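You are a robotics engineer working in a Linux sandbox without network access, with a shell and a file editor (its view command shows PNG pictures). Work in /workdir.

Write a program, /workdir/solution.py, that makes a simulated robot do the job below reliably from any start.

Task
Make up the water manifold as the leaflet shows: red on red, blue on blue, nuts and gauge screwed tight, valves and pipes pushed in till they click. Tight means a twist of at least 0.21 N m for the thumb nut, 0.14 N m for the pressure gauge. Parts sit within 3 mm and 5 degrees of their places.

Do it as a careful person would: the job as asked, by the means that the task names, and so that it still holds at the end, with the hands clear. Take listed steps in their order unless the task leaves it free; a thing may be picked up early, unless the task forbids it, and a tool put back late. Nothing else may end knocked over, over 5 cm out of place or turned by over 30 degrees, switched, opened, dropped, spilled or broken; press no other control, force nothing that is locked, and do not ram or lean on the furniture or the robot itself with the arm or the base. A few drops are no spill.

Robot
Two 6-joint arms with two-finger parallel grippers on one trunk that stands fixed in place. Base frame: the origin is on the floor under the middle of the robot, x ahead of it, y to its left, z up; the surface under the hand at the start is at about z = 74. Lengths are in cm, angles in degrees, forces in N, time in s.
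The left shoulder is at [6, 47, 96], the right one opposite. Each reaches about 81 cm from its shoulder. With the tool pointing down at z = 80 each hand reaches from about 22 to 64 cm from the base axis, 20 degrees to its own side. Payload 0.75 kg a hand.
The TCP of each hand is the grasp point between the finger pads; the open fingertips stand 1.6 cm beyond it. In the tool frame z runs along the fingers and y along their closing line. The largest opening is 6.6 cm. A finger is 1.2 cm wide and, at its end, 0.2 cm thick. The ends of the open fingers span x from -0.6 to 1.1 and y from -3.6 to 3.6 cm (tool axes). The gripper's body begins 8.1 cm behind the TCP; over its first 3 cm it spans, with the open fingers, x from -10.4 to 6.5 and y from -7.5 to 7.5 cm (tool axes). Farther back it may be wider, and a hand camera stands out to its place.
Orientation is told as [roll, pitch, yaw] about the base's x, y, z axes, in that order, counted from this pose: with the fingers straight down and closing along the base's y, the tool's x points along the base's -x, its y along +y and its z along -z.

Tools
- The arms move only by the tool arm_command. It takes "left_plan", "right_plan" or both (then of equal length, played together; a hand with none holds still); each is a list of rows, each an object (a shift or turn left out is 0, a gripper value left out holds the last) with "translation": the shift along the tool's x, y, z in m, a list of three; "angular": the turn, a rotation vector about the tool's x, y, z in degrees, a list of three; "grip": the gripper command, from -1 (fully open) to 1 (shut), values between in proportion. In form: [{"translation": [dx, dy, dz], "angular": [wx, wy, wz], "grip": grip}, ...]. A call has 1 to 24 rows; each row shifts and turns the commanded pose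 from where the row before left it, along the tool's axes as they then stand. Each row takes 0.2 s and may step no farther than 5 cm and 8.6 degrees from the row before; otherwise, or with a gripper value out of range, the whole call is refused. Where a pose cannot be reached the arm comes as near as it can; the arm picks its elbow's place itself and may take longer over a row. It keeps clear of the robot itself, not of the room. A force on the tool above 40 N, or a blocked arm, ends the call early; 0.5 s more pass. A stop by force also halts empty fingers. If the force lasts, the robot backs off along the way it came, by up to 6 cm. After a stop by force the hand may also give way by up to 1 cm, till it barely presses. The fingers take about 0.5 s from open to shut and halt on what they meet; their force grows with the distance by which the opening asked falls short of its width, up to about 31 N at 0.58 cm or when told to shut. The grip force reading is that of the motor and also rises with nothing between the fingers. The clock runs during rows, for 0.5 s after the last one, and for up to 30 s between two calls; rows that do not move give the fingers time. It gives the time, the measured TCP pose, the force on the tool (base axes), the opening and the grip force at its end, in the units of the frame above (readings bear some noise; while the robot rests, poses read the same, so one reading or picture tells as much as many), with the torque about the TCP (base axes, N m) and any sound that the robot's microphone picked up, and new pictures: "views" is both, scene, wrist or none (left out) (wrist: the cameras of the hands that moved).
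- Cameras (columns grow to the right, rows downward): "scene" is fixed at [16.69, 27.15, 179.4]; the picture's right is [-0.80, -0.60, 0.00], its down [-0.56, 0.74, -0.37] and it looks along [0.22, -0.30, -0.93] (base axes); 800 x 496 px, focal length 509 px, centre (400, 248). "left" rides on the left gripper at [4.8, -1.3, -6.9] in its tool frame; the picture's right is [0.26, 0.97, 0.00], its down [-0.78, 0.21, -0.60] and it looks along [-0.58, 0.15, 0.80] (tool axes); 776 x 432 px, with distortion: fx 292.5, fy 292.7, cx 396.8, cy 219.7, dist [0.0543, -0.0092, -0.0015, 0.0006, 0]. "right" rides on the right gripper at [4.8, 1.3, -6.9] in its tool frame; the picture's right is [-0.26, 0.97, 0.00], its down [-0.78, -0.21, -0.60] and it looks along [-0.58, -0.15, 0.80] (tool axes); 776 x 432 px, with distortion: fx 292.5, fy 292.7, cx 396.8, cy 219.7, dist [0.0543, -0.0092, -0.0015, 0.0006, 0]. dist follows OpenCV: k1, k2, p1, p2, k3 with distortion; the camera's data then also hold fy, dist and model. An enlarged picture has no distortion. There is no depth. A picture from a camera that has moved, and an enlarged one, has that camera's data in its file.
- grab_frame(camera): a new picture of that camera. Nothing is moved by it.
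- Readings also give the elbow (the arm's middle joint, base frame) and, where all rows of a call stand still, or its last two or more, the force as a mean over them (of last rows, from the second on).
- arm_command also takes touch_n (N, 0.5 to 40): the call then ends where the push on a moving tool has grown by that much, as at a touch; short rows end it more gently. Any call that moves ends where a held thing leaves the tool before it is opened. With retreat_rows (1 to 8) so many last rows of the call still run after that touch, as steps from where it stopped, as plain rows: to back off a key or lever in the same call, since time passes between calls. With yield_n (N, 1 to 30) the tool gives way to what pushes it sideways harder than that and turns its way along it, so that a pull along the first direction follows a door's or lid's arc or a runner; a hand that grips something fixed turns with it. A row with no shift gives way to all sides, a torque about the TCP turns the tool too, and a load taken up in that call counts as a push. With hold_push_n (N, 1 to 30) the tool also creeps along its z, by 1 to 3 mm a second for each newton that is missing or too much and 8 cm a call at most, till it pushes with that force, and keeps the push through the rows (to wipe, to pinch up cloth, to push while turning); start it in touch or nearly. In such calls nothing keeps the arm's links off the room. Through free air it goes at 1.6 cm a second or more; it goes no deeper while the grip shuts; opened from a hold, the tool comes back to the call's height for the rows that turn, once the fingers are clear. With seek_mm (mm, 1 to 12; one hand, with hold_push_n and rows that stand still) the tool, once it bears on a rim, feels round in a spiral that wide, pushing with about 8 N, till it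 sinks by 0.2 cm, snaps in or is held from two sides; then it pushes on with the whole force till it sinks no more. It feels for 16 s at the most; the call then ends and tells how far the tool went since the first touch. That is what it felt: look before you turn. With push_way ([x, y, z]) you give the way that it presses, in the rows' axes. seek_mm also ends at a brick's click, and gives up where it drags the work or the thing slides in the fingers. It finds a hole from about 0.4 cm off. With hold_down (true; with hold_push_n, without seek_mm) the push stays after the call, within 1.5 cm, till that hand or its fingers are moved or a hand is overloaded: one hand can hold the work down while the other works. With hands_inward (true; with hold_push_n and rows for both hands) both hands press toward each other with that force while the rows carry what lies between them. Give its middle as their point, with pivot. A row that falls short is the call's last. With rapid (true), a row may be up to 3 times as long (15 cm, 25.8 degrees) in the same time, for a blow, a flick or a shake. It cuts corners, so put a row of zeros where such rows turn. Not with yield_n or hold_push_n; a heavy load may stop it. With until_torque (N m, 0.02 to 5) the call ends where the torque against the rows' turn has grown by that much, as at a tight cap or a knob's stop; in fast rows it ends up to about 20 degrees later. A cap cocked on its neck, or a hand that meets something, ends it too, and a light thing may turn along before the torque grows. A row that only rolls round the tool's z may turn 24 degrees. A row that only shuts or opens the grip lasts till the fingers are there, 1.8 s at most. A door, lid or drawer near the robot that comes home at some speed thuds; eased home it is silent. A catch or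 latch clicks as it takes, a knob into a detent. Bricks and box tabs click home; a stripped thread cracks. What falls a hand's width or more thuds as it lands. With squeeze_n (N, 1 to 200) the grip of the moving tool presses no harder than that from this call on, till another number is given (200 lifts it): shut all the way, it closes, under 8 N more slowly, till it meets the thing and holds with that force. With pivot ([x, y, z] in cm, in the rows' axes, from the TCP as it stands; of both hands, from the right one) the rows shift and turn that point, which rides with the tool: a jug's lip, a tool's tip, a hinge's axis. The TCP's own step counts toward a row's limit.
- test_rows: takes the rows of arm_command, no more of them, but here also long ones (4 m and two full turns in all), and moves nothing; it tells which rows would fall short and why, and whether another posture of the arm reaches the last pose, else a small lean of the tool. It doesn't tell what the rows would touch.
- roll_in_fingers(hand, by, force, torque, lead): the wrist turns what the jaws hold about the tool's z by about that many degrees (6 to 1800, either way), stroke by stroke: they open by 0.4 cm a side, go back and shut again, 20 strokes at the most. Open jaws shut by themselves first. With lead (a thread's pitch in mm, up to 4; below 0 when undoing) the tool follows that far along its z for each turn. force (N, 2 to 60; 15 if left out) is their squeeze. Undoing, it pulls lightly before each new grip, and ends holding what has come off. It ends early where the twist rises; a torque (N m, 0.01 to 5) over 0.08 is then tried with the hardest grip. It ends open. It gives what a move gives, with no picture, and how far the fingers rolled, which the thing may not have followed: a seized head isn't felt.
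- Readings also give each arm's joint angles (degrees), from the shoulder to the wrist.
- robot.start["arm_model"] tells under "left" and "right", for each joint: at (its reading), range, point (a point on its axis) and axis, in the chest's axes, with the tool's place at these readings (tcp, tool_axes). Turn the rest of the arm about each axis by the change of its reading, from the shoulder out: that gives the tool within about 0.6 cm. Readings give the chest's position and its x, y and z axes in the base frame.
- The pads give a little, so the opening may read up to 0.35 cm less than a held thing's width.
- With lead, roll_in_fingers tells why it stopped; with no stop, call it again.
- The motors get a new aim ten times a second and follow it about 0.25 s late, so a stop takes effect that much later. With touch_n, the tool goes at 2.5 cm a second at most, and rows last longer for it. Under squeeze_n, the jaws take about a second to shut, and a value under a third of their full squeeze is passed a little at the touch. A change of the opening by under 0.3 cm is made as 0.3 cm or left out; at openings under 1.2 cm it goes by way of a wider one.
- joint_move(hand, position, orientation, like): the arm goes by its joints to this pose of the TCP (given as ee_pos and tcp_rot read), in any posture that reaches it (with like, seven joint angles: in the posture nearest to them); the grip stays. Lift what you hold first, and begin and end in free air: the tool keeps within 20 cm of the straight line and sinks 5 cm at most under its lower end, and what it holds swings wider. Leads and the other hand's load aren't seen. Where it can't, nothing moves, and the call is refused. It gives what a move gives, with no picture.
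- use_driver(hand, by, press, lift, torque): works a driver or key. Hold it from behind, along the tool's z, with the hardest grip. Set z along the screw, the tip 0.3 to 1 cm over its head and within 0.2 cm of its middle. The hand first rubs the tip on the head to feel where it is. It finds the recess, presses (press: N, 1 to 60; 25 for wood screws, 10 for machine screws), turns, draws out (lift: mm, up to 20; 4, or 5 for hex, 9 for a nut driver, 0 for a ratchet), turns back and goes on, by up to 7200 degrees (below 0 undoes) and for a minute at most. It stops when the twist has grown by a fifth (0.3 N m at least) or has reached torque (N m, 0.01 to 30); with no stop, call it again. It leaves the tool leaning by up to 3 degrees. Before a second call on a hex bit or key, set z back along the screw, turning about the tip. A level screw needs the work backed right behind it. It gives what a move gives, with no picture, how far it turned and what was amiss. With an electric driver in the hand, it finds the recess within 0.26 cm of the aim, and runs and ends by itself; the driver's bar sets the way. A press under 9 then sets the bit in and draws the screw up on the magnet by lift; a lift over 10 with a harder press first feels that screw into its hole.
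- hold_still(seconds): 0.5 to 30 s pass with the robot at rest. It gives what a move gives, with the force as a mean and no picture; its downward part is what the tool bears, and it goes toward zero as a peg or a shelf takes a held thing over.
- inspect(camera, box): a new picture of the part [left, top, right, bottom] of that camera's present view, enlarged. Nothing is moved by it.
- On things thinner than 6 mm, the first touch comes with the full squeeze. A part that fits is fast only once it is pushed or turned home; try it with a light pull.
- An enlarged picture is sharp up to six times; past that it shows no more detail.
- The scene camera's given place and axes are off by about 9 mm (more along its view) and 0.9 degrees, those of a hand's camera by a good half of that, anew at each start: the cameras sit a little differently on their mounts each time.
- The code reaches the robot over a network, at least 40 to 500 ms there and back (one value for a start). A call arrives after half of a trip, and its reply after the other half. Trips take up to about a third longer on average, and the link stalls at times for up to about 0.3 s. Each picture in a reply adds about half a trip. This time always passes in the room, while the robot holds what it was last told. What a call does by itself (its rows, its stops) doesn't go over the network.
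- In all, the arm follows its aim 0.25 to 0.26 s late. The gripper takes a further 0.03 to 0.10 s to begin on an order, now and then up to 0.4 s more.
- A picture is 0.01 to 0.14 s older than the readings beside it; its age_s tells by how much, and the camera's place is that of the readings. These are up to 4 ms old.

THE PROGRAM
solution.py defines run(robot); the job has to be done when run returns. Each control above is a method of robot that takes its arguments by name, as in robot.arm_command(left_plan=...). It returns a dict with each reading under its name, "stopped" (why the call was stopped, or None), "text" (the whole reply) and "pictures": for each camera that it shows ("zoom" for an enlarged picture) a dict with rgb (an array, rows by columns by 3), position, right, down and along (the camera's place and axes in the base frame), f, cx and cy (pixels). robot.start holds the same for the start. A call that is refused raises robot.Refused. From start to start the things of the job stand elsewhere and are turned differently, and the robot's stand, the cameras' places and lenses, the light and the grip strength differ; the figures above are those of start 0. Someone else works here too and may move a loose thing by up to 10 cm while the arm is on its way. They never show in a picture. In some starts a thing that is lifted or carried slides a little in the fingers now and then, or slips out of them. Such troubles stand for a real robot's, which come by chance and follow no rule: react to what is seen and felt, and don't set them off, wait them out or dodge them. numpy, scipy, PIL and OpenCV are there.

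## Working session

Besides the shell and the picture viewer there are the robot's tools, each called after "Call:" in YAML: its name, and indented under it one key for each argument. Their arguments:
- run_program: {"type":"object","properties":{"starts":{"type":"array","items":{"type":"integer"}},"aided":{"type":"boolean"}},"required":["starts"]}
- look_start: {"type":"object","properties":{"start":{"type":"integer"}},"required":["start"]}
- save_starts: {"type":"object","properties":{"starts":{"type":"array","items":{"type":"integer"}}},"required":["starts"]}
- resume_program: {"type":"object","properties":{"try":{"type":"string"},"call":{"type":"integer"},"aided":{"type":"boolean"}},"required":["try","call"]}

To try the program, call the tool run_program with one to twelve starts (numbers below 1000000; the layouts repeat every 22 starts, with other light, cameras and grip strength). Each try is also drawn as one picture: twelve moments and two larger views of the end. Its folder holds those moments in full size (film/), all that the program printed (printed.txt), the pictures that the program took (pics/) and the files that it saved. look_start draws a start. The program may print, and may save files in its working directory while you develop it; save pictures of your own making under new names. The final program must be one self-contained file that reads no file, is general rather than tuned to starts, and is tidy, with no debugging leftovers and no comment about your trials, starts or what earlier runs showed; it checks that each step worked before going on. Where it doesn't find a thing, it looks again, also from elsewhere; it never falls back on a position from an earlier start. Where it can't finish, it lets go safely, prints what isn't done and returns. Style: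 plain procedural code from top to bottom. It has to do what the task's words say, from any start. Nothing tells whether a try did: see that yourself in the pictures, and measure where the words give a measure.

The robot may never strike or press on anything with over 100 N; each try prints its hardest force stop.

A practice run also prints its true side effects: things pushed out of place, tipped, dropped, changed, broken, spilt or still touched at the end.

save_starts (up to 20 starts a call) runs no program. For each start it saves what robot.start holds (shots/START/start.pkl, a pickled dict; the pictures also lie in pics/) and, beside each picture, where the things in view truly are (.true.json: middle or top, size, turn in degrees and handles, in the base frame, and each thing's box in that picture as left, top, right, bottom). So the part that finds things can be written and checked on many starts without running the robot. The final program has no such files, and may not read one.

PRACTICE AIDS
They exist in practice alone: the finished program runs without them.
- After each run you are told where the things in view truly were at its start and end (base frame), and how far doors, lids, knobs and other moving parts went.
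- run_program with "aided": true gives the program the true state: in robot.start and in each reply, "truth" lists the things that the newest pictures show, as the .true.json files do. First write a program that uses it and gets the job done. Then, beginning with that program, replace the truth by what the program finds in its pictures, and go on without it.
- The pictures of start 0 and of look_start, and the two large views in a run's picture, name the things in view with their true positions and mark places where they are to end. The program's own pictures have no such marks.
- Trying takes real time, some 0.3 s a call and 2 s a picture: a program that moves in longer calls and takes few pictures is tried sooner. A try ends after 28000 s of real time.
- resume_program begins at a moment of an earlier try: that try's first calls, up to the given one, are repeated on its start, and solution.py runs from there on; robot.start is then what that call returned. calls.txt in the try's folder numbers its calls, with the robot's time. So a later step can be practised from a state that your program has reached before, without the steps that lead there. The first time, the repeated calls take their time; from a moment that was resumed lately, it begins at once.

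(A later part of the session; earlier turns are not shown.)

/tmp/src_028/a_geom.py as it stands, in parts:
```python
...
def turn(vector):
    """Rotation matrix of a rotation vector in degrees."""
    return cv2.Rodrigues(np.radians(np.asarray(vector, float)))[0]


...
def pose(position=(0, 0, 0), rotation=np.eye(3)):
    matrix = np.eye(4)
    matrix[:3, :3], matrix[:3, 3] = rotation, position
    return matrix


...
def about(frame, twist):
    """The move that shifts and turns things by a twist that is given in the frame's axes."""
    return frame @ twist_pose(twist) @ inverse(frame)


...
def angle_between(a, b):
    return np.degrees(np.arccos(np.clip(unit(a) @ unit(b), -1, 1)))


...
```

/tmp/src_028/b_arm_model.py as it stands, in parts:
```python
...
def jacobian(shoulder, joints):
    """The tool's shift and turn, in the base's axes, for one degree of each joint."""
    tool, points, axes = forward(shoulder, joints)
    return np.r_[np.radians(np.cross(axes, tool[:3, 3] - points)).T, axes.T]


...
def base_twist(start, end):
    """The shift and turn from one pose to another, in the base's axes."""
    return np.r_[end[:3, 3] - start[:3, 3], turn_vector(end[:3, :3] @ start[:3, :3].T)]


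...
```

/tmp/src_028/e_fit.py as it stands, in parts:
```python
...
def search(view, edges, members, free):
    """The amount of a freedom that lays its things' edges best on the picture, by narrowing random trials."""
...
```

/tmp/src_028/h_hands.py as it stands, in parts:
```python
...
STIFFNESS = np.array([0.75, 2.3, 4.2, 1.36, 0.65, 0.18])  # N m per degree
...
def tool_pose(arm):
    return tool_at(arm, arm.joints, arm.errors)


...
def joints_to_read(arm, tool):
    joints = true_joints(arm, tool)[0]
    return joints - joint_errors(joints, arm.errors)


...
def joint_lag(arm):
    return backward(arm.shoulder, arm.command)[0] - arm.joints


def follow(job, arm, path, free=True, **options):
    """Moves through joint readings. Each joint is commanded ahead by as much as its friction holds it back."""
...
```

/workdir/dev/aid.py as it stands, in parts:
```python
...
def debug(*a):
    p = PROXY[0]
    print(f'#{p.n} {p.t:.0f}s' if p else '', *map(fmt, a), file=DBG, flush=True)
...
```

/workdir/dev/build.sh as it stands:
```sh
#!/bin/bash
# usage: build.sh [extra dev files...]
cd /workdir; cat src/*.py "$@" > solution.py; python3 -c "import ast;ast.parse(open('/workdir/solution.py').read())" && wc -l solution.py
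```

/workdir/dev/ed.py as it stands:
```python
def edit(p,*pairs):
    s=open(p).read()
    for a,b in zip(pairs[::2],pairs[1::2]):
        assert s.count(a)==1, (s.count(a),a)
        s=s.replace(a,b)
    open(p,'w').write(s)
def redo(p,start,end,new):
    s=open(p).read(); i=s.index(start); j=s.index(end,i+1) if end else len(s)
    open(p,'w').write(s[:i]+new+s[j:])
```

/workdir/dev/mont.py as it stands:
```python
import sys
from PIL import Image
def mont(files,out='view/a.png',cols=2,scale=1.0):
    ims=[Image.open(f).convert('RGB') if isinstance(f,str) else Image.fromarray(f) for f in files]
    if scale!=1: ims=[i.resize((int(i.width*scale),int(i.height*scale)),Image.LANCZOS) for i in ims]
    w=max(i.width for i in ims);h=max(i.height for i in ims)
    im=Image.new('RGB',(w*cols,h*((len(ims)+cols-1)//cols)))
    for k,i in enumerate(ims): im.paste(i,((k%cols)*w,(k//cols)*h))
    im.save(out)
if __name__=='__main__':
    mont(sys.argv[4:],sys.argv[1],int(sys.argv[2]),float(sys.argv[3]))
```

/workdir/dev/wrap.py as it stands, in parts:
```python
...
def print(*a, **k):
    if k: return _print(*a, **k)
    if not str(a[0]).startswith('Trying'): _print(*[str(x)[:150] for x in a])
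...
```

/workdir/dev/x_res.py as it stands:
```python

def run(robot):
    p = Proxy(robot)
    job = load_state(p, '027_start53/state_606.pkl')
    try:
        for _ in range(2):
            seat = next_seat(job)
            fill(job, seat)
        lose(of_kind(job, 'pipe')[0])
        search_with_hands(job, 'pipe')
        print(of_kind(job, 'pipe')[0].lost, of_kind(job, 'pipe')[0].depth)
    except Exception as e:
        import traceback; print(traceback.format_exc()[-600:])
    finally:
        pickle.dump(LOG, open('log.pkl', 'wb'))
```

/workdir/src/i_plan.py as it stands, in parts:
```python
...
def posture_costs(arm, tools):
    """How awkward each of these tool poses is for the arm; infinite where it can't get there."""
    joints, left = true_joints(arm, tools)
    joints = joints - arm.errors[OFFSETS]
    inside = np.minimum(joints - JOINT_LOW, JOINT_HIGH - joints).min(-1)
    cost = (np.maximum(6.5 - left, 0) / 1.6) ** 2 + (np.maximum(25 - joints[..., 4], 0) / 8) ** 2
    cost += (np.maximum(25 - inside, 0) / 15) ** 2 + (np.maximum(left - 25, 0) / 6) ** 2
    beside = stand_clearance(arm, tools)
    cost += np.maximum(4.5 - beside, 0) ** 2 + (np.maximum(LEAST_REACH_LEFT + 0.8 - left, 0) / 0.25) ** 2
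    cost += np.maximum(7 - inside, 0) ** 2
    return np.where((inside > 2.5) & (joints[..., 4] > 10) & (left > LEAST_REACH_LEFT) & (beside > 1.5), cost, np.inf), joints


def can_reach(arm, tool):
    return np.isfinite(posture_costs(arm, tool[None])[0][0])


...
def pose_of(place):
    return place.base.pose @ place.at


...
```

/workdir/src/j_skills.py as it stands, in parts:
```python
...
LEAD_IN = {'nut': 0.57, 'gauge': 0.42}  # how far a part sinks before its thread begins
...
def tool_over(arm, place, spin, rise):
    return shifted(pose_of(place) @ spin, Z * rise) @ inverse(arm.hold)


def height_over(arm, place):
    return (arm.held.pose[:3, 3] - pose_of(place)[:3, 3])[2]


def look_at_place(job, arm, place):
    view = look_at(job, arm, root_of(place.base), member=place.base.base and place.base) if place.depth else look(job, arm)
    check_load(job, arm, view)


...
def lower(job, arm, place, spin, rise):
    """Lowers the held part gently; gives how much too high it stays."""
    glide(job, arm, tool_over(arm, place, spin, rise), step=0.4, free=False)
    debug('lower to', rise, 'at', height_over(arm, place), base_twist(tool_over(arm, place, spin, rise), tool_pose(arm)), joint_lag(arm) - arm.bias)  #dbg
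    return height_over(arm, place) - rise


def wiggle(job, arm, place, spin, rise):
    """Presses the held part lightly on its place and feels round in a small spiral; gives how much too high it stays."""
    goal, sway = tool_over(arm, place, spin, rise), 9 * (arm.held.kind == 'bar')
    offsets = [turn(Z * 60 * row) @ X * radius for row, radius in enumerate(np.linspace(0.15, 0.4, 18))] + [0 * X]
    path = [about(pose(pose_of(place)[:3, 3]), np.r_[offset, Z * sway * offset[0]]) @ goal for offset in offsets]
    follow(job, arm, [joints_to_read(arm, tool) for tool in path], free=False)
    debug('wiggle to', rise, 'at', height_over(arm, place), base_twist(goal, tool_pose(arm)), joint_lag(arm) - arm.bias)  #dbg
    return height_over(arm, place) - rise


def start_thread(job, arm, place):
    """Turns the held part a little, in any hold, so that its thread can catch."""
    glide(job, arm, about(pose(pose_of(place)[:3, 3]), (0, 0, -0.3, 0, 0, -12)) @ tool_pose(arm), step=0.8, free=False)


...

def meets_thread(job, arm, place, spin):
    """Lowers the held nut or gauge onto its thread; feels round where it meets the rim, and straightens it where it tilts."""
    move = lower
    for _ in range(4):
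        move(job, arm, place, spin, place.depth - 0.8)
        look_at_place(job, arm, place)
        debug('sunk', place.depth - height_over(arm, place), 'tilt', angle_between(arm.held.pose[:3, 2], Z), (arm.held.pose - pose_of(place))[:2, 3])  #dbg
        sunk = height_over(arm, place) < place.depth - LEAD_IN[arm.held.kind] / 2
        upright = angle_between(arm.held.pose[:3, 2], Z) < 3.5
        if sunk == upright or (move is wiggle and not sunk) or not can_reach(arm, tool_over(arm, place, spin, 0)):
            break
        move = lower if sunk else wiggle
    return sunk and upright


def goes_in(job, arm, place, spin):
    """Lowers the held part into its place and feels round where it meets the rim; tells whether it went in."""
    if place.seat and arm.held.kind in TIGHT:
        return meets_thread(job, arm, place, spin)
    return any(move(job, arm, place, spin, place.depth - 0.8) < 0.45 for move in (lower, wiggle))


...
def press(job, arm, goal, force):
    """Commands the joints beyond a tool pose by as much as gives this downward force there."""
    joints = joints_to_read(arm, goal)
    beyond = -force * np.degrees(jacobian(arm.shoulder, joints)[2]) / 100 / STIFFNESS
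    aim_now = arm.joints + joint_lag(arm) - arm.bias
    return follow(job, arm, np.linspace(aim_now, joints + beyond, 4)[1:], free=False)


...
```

```bash
cd /workdir && python3 - <<'E'
import cv2,numpy as np
ims=[cv2.resize(cv2.imread(f'runs/031_start53/v0{n}.jpg')[0:280,230:560][::-1,::-1],None,fx=1.5,fy=1.5,interpolation=cv2.INTER_CUBIC) for n in (623,629,637,643,645,650,656,658)]
cv2.imwrite('view/a.png',np.vstack([np.hstack(ims[:4]),np.hstack(ims[4:])]))
E
grep  "^#6\(4[5-9]\|5\)" runs/031_start53/debug.txt | cut -c1-150
```

```text
#645 1426s look 892 0.86 [ 0.02 -0.01 -0.03 -0.03  0.08  0.05]
#645 1426s   focus board 291 0.89 [-0.01  0.04  0.   -0.   -0.   -0.16]
#645 1426s   focus header 113 0.96 [-0.   -0.04  0.   -0.    0.   -0.02]
#645 1426s held 154 0.94 [-0.   -0.    0.02 -0.13  0.26  0.05]
#645 1426s aim 0.46
#646 1428s   lag r [ 60.  53.  60. -33.  18.  45.] [ 1. -1.  1. -1. -1.  1.] [-0.68 -1.4  -0.61 -2.2   0.48  2.05] [-0.71  0.24 -2.31 -1.57  1.08  1.4
#646 1428s   settle 0.61 [ 0.06  0.46  0.85  0.64 -0.53 -0.04]
#647 1429s   lag r [ 59.  53.  61. -32.  17.  43.] [-1.  0.  1. -1. -1.  1.] [-0.57  0.35 -0.87 -3.6   0.86  3.74] [-0.77  0.12 -1.51 -1.79  0.96  1.5
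#647 1429s   settle 0.26 [ 0.24 -0.1   0.03 -0.09 -0.04  0.32]
#648 1431s   lag r [ 59.  53.  61. -33.  17.  44.] [ 1.  0.  1. -1.  1.  1.] [-0.38  0.1  -0.93 -3.1   1.02  3.3 ] [-0.64  0.12 -1.48 -2.28  1.05  1.8
#648 1431s   settle 0.29 [ 0.2  -0.15 -0.05 -0.61 -0.29  0.09]
#649 1432s   lag r [ 59.  53.  61. -33.  17.  44.] [ 1. -0.  1. -1. -1.  1.] [-0.35 -0.48 -0.96 -3.28  0.57  3.47] [-0.6   0.12 -1.48 -2.41  0.94  2.0
#649 1432s   settle 0.20 [ 0.12 -0.12 -0.04 -0.41 -0.22  0.25]
#650 1433s look 882 0.83 [-0.    0.   -0.22  0.07  0.16  0.02]
#650 1433s   focus board 361 0.77 [0.03 0.04 0.   0.   0.   0.11]
#650 1433s   focus header 135 0.76 [-0.01 -0.03  0.   -0.   -0.    0.03]
#650 1433s held 133 0.90 [ 0.   -0.    0.01 -0.04  0.15  0.02]
#650 1433s aim 0.22
#651 1435s   lag r [ 60.  52.  61. -34.  17.  45.] [ 1. -1.  1. -1. -1.  1.] [-0.4  -1.29 -0.98 -2.56  0.89  2.53] [-0.58  0.12 -1.49 -2.53  0.93  2.1
#651 1435s   settle 0.17 [ 0.1   0.05  0.25  0.13 -0.36  0.16]
#652 1436s   lag r [ 60.  52.  61. -35.  17.  46.] [0. 1. 1. 1. 1. 1.] [-0.51  1.74 -1.09 -1.4   1.25  1.78] [-0.57  0.19 -1.49 -2.49  0.93  2.19] gau
#652 1436s   settle 0.10 [ 0.06 -0.01  0.15  0.03 -0.33  0.  ]
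#653 1438s   lag r [ 60.  53.  61. -33.  17.  44.] [-0.  1. -1.  1.  0. -1.] [-0.58  1.45 -1.16 -3.22  0.79  3.39] [-0.57  0.25 -1.49 -2.29  0.93  2.1
#653 1438s   settle 0.15 [ 0.02  0.16 -0.   -0.16 -0.13  0.29]
#654 1439s   lag r [ 60.  53.  61. -34.  17.  45.] [-0. -1.  1. -1. -1.  1.] [-0.59 -1.57 -0.21 -2.88  0.42  2.98] [-0.57  0.07 -1.49 -2.51  0.93  2.3
#654 1439s   settle 0.28 [ 0.12  0.19  0.31  0.16 -0.38  0.1 ]
#655 1441s lower to 0.00 at 0.91 [ 0.03  0.29  0.9   0.43 -0.96  0.48] [-0.11  1.99  0.88  0.46 -0.23  0.25]
#656 1442s look 880 0.85 [ 0.02 -0.01 -0.09  0.12  0.06  0.02]
#656 1442s   focus board 348 0.81 [ 0.02  0.02 -0.    0.    0.    0.05]
#656 1442s   focus header 131 0.79 [-0.01 -0.    0.    0.   -0.   -0.01]
#656 1442s held 132 0.92 [-0.01  0.    0.01 -0.02  2.23 -0.03]
#656 1442s sunk -0.02 tilt 1.87 [0.04 0.22]
#657 1447s wiggle to 0.00 at 0.63 [-0.07  0.29  0.63  0.74 -0.41  0.32] [ 0.06  1.72 -0.43  1.56  0.91 -1.54]
#658 1448s look 813 0.81 [ 0.02 -0.08 -0.16  0.12  0.06 -0.21]
#658 1448s   focus board 352 0.80 [-0.01  0.   -0.   -0.   -0.   -0.11]
#658 1448s   focus header 142 0.80 [-0.02 -0.06  0.   -0.   -0.    0.04]
#658 1448s held 122 0.89 [-0.11 -0.   -0.2  -1.1   6.08 -1.61]
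#658 1448s sunk 0.09 tilt 5.75 [-0.25 -0.04]
#659 1451s   lag r [ 60.  52.  63. -51.  14.  62.] [-0. -1.  0.  1.  1. -1.] [-0.59 -1.1  -1.04 -0.72  1.12  0.63] [-0.57  0.   -1.25 -2.54  0.9   2.3
```

View /workdir/view/a.png

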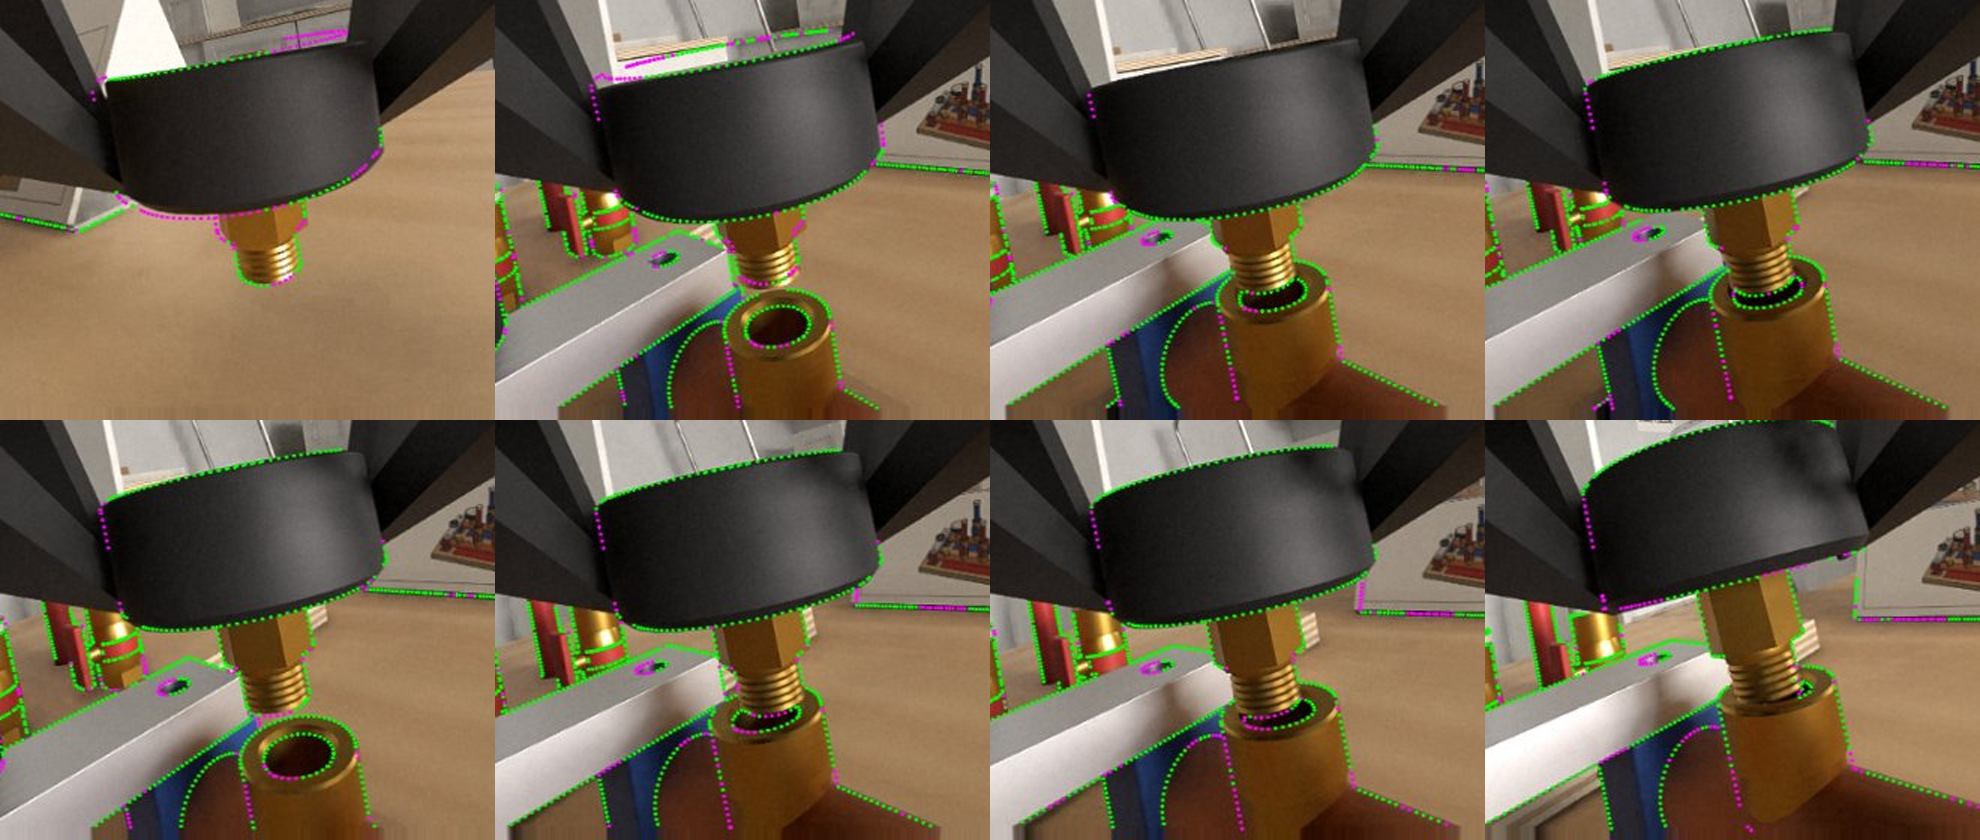

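```bash
cd /workdir && cat > dev/wg.py <<'E'
exec(open('/workdir/dev/lib2.py').read())
import re
rows=[]
for d in sorted(sum([glob.glob(f'runs/{p}*/debug.txt') for p in sys.argv[1:]],[])):
    kind=None
    for l in open(d):
        m=re.search(r'route (?:red |blue )?(\w+)',l)
        if m: kind=m[1]
        m=re.search(r'lag (.) \[(.*?)\]',l)
        if m: side=m[1]; j=np.array([float(v) for v in m[2].split()])
        m=re.search(r'(lower|wiggle) to (\S+) at (\S+) \[(.*?)\]',l)
        if m:
            t=np.array([float(v) for v in m[4].split()]); o=turn(Z*j[0])
            J=jacobian(np.array([6,47*(1 if side=='l' else -1),96.]),j); c=J[:3]@(J[2]/STIFFNESS); c=c/c[2]
            rows.append((kind,m[1],float(m[2]),*(t[:3]@o),*(c@o)[:2]))
for kind in ('header','bar','nut','gauge','valve','pipe'):
    for mv in ('lower','wiggle'):
        for lo,hi in ((-9,.25),(.25,.55),(.55,9)):
            a=np.array([r[3:] for r in rows if r[0]==kind and r[1]==mv and r[2]>-.3 and lo<r[5]<=hi])
            if len(a): print(kind,mv,lo,len(a),'mean out,side,up',a[:,:3].mean(0),'sd',a[:,:2].std(0),'pred %.2f'%(a[:,3]*a[:,2]).mean())
E
python3 dev/wg.py 027 025
```

```text
header lower -9 22 mean out,side,up [-0.03  0.02  0.04] sd [0.07 0.03] pred 0.01
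header lower 0.25 4 mean out,side,up [ 0.08 -0.04  0.42] sd [0.09 0.03] pred 0.17
header lower 0.55 19 mean out,side,up [0.09 0.05 0.7 ] sd [0.08 0.06] pred 0.31
header wiggle -9 17 mean out,side,up [-0.02  0.01  0.  ] sd [0.06 0.07] pred 0.00
header wiggle 0.55 4 mean out,side,up [0.01 0.09 0.65] sd [0.01 0.02] pred 0.31
bar lower -9 39 mean out,side,up [-0.   -0.   -0.02] sd [0.06 0.05] pred -0.01
bar lower 0.55 1 mean out,side,up [0.24 0.01 0.56] sd [0. 0.] pred 0.16
bar wiggle 0.25 1 mean out,side,up [-0.06  0.07  0.52] sd [0. 0.] pred 0.15
nut lower -9 11 mean out,side,up [ 0.   -0.01  0.21] sd [0.07 0.04] pred 0.09
nut lower 0.25 24 mean out,side,up [0.03 0.02 0.31] sd [0.04 0.06] pred 0.12
nut lower 0.55 14 mean out,side,up [0.17 0.03 0.82] sd [0.08 0.11] pred 0.32
nut wiggle -9 1 mean out,side,up [-0.04 -0.06  0.23] sd [0. 0.] pred 0.05
nut wiggle 0.25 1 mean out,side,up [-0.05 -0.06  0.34] sd [0. 0.] pred 0.15
nut wiggle 0.55 11 mean out,side,up [0.33 0.03 0.83] sd [0.11 0.08] pred 0.33
gauge lower -9 1 mean out,side,up [ 0.11 -0.11  0.06] sd [0. 0.] pred 0.02
gauge lower 0.25 8 mean out,side,up [ 0.05 -0.05  0.48] sd [0.08 0.07] pred 0.15
gauge lower 0.55 13 mean out,side,up [0.16 0.06 0.79] sd [0.11 0.2 ] pred 0.22
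gauge wiggle 0.25 2 mean out,side,up [ 0.04 -0.03  0.43] sd [0.11 0.07] pred 0.11
gauge wiggle 0.55 6 mean out,side,up [0.07 0.1  0.67] sd [0.14 0.17] pred 0.18
valve lower -9 67 mean out,side,up [ 0.03 -0.01  0.09] sd [0.07 0.06] pred 0.02
valve lower 0.25 39 mean out,side,up [0.07 0.03 0.32] sd [0.06 0.07] pred 0.09
valve lower 0.55 43 mean out,side,up [0.16 0.   0.8 ] sd [0.09 0.11] pred 0.20
valve wiggle -9 22 mean out,side,up [ 0.04 -0.03  0.13] sd [0.11 0.1 ] pred 0.03
valve wiggle 0.25 6 mean out,side,up [0.02 0.01 0.36] sd [0.05 0.13] pred 0.10
valve wiggle 0.55 19 mean out,side,up [0.2  0.05 0.83] sd [0.09 0.12] pred 0.20
pipe lower -9 58 mean out,side,up [0.01 0.01 0.04] sd [0.06 0.04] pred 0.01
pipe lower 0.25 14 mean out,side,up [0.09 0.01 0.41] sd [0.11 0.07] pred 0.09
pipe lower 0.55 9 mean out,side,up [0.09 0.02 0.63] sd [0.09 0.04] pred 0.09
pipe wiggle -9 7 mean out,side,up [ 0.01  0.02 -0.03] sd [0.05 0.04] pred -0.00
pipe wiggle 0.25 1 mean out,side,up [-0.06  0.13  0.35] sd [0. 0.] pred 0.04
pipe wiggle 0.55 6 mean out,side,up [ 0.03 -0.08  0.64] sd [0.03 0.07] pred 0.09
```

```bash
cd /workdir && cat > /tmp/e.py <<'E'
import sys; sys.path.insert(0,'dev')
from ed import *
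redo('src/j_skills.py','def wiggle','def start_thread','''def give_of(arm, joints):
    """How far the soft joints, and with them the tool, give under an upward force of 1 N."""
    rise = jacobian(arm.shoulder, joints)[2]
    give = np.degrees(rise) / 100 / STIFFNESS
    return give, rise @ give


def wiggle(job, arm, place, spin, rise):
    """Presses the held part lightly on its place and feels round in a small spiral; gives how much too high it stays."""
    height, sway = height_over(arm, place), 9 * (arm.held.kind == 'bar')
    goal, (give, tool_give) = tool_over(arm, place, spin, height), give_of(arm, arm.joints)
    offsets = [turn(Z * 60 * row) @ X * radius for row, radius in enumerate(np.linspace(0.15, 0.4, 18))] + [0 * X]
    path = [about(pose(pose_of(place)[:3, 3]), np.r_[offset, Z * sway * offset[0]]) @ goal for offset in offsets]
    follow(job, arm, [joints_to_read(arm, tool) - give / tool_give * min(height - rise, 1.2) for tool in path], free=False)
    debug('wiggle to', rise, 'at', height_over(arm, place), base_twist(tool_over(arm, place, spin, rise), tool_pose(arm)), joint_lag(arm) - arm.bias)  #dbg
    return lower(job, arm, place, spin, rise) if height_over(arm, place) < height - 0.25 else height_over(arm, place) - rise


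''')
redo('src/j_skills.py','def meets_thread','def goes_in','''def meets_thread(job, arm, place, spin):
    """Lowers the held nut or gauge onto its thread; feels round where it meets the rim, and straightens it where it tilts."""
    sunk = False
    for move in (lower, wiggle, lower):
        (lower if sunk else move)(job, arm, place, spin, place.depth - LEAD_IN[arm.held.kind] - 0.25)
        look_at_place(job, arm, place)
        debug('sunk', place.depth - height_over(arm, place), 'tilt', angle_between(arm.held.pose[:3, 2], Z), (arm.held.pose - pose_of(place))[:2, 3])  #dbg
        sunk = height_over(arm, place) < place.depth - LEAD_IN[arm.held.kind] / 2
        upright = angle_between(arm.held.pose[:3, 2], Z) < 3.5
        if (upright and (sunk or move is wiggle)) or not can_reach(arm, tool_over(arm, place, spin, 0)):
            break
    return sunk and upright


''')
edit('src/j_skills.py','''    joints = joints_to_read(arm, goal)
    beyond = -force * np.degrees(jacobian(arm.shoulder, joints)[2]) / 100 / STIFFNESS
    aim_now = arm.joints + joint_lag(arm) - arm.bias
    return follow(job, arm, np.linspace(aim_now, joints + beyond, 4)[1:], free=False)''','''    joints, aim_now = joints_to_read(arm, goal), arm.joints + joint_lag(arm) - arm.bias
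    return follow(job, arm, np.linspace(aim_now, joints - force * give_of(arm, joints)[0], 4)[1:], free=False)''')
E
python3 /tmp/e.py; cat src/b_arm_model.py | sed -n 1,52p | grep -n -A8 "def jacobian"; dev/build.sh dev/aid.py dev/x_res.py
```

```text
24:def jacobian(shoulder, joints):
25-    """The tool's shift and turn, in the base's axes, for one degree of each joint."""
26-    tool, points, axes = forward(shoulder, joints)
27-    return np.r_[np.radians(np.cross(axes, tool[:3, 3] - points)).T, axes.T]
28-
29-
30-def backward(shoulder, tools):
31-    """Joint angles (elbow up, wrist not flipped) for one tool pose or many, and the reach that is left."""
32-    wrist = tools[..., :3, 3] - HAND_LENGTH * tools[..., :3, 2] - shoulder
2615 solution.py
```

Call:
resume_program:
  try: "027_start53"
  call: 606
  aided: true

```text
start 53: the program ran to its end; ended at 1616 s after 116 calls; force stops 1, the hardest at 40 N; side effects: none; picture: runs/032_start53/film.png
truly, at the start (base frame, cm): manifold backboard middle [47.9, 4.3, 78.3], turned -89.0 degrees; hot header middle [48.7, 47.8, 79.4], turned -1.0 degrees; clamp bar middle [55.4, 36.2, 77.0], turned -1.0 degrees; cold header middle [44.6, -34.7, 79.4], turned 0.0 degrees; clamp bar middle [51.7, -23.2, 77.0], turned 0.0 degrees; shutoff valve middle [32.7, 21.9, 75.1], turned -93.0 degrees; branch pipe middle [35.8, 38.1, 79.3], turned -91.0 degrees; shutoff valve middle [41.5, 31.0, 78.2], turned -91.0 degrees; branch pipe middle [42.2, 38.0, 79.3], turned -91.0 degrees; shutoff valve middle [48.0, 30.8, 78.2], turned -91.0 degrees; branch pipe middle [48.7, 37.8, 79.3], turned -91.0 degrees; thumb nut middle [61.8, 38.5, 77.2], turned -91.0 degrees; shutoff valve middle [31.4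, -17.6, 78.2], turned -90.0 degrees; branch pipe middle [32.0, -24.6, 79.3], turned -90.0 degrees; shutoff valve middle [32.2, -8.1, 75.1], turned -81.0 degrees; branch pipe middle [38.5, -24.6, 79.3], turned -90.0 degrees
truly, at the end (base frame, cm): manifold backboard middle [35.9, 5.7, 78.3], turned -97.0 degrees; hot header middle [30.4, 5.7, 79.0], turned -97.0 degrees; clamp bar middle [37.4, 18.5, 80.8], turned 84.0 degrees; cold header middle [41.3, 4.4, 79.0], turned -97.0 degrees; clamp bar middle [34.4, -7.0, 80.8], turned -97.0 degrees; shutoff valve middle [35.2, 31.6, 78.2], turned -134.0 degrees; branch pipe middle [35.8, 38.1, 79.3], turned -91.0 degrees; shutoff valve middle [41.5, 31.0, 78.2], turned -91.0 degrees; branch pipe middle [42.2, 38.0, 79.3], turned -91.0 degrees; shutoff valve middle [48.0, 30.8, 78.2], turned -91.0 degrees; branch pipe middle [48.7, 37.8, 79.3], turned -91.0 degrees; thumb nut middle [37.4, 18.4, 82.2], turned -50.0 degrees; shutoff valve middle [31.4, -17.6, 78.2], turned -90.0 degrees; branch pipe middle [32.0, -24.6, 79.3], turned -90.0 degrees; shutoff valve middle [39.2, -17.6, 78.2], turned 92.0 degrees; branch pipe middle [38.5, -24.6, 79.3], turned -90.0 degrees
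False 2.1
```

```bash
cd /workdir && grep -v "lag\|settle\|focus\| look\|held" runs/032_start53/debug.txt | cut -c1-150 | sed -n 1,70p; python3 - <<'E'
import pickle
for n,(a,k,r) in enumerate(pickle.load(open('/workdir/runs/032_start53/log.pkl','rb')),607):
    if r.get('stopped') and '40' in str(r['stopped']): print(n,r['stopped'],[(s,r[s+'_ee_pos'],r[s+'_force'],r[s+'_joint angles']) for s in ('left','right') if s+'_plan' in k])
E
```

```text
#606 0s == route gauge right 25.83 [ 66.49 -25.27  74.  ] lean 49.58
#621 1385s gripped 4.89 [ 0.14 -0.02  0.13  0.1   0.3  -0.36]
#626 1397s aim 1.76
#629 1401s aim 0.32
#631 1404s aim 0.44
#636 1411s aim 0.36
#641 1418s aim 0.22
#644 1424s == arm_command stopped: stopped in row 4 (right hand): the force on the tool passed its limit at 40 N (the readings are from after the stop
#644 1424s lower to 0.13 at 0.63 [ 0.09  0.11  0.5  -0.    0.05 -0.35] [0. 0. 0. 0. 0. 0.]
#645 1424s sunk 0.33 tilt 0.97 [-0.05 -0.12]
#650 1434s == rested gauge [-0.19 -0.05  0.51  1.08  0.5  -0.06]
#650 1434s == route gauge left 0.40 [41.53 13.79 80.82] lean 1.44
#669 1476s gripped 4.84 [-0.    0.1   0.09  0.3   0.09  0.02]
#672 1481s centring, left 0.59 [-0.18 -0.05 -0.04  1.57  2.29  0.03]
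#675 1491s stroke 0 False 43.62 [0.   0.03 2.44] 4.87 [-0.25, 0.62, 0.1]
#676 1495s stroke 0 False 149.45 [ 0.02 -0.03  2.44] 4.86 [-0.63, -0.14, 0.08]
#679 1501s centring, left 0.47 [-0.17 -0.22  0.12 -0.28  0.1  -0.  ]
#685 1518s stroke 1 False 44.08 [-0.09  0.13  2.55] 4.83 [-0.44, 0.3, 0.12]
#686 1522s stroke 1 False 149.58 [0.01 0.01 2.51] 4.83 [-0.62, -0.39, 0.02]
#689 1528s centring, left 0.36 [ 0.17 -0.15  0.25 -0.39 -0.01 -0.  ]
#695 1543s stroke 2 False 43.43 [0.46 0.15 2.7 ] 4.86 [0.12, 1.12, 0.08]
#696 1546s stroke 2 False 149.17 [ 0.55 -0.11  2.74] 4.83 [-0.55, -0.01, -0.04]
#699 1552s centring, left 0.26 [ 0.22  0.08  0.38 -0.23 -0.42  0.  ]
#705 1566s stroke 3 False -50.69 [-0.15  0.03  2.38] 4.87 [0.49, 0.44, 0.0]
#706 1571s stroke 3 False 49.35 [-0.08  0.15  2.32] 4.87 [-0.33, 0.53, 0.1]
#707 1577s stroke 3 False 149.62 [-0.04  0.07  2.31] 4.87 [-0.6, -0.2, 0.13]
#710 1583s centring, left 0.14 [ 0.26 -0.01  0.04 -0.87  0.37 -0.  ]
#713 1592s stroke 4 False -51.13 [-0.1   0.11  2.27] 4.84 [0.28, 0.32, -0.01]
#714 1599s stroke 4 False 48.85 [-0.16  0.06  2.28] 4.84 [-0.37, 0.4, 0.06]
#715 1602s == arm_command stopped: stopped in row 9 (left hand): the torque grew by the amount asked; the commanded pose is now the measured one heard
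#715 1602s stroke 4 True 78.83 [-0.16  0.05  2.27] 4.84 [0.23, 0.37, 0.0]
#716 1603s twist 0.55 79.12 2.21 4.84
#717 1604s twist 0.58 79.42 2.20 4.84
#720 1609s == put gauge True [-0.02  0.11 -0.02  0.23  0.57 -0.17]
#722 1616s trial red pipe True tray 9.07 9.20 0.97 [34.79 38.16 74.3 ] [ 0. -0.  1.]
644 stopped in row 4 (right hand): the force on the tool passed its limit at 40 N (the readings are from after the stop); the commanded pose is now the measured one [('right', [43.77, 13.15, 84.82], [-2.5, -5.5, 4.1], [55.9, 58.9, 0.0, 43.8, 11.6, 37.0, -9.2])]
```

```bash
cd /workdir && python3 - <<'E'
import sys; sys.path.insert(0,'dev')
from ed import *
edit('src/i_plan.py',"(np.maximum(25 - joints[..., 4], 0) / 8) ** 2","(np.maximum(28 - joints[..., 4], 0) / 7) ** 2")
E
rm -rf /tmp/src_033; cp -r src /tmp/src_033; dev/build.sh dev/aid.py dev/wrap.py; df -h /workdir | tail -1
```

```text
2613 solution.py
/dev/vda        252G  7.9G   74G  10% /
```

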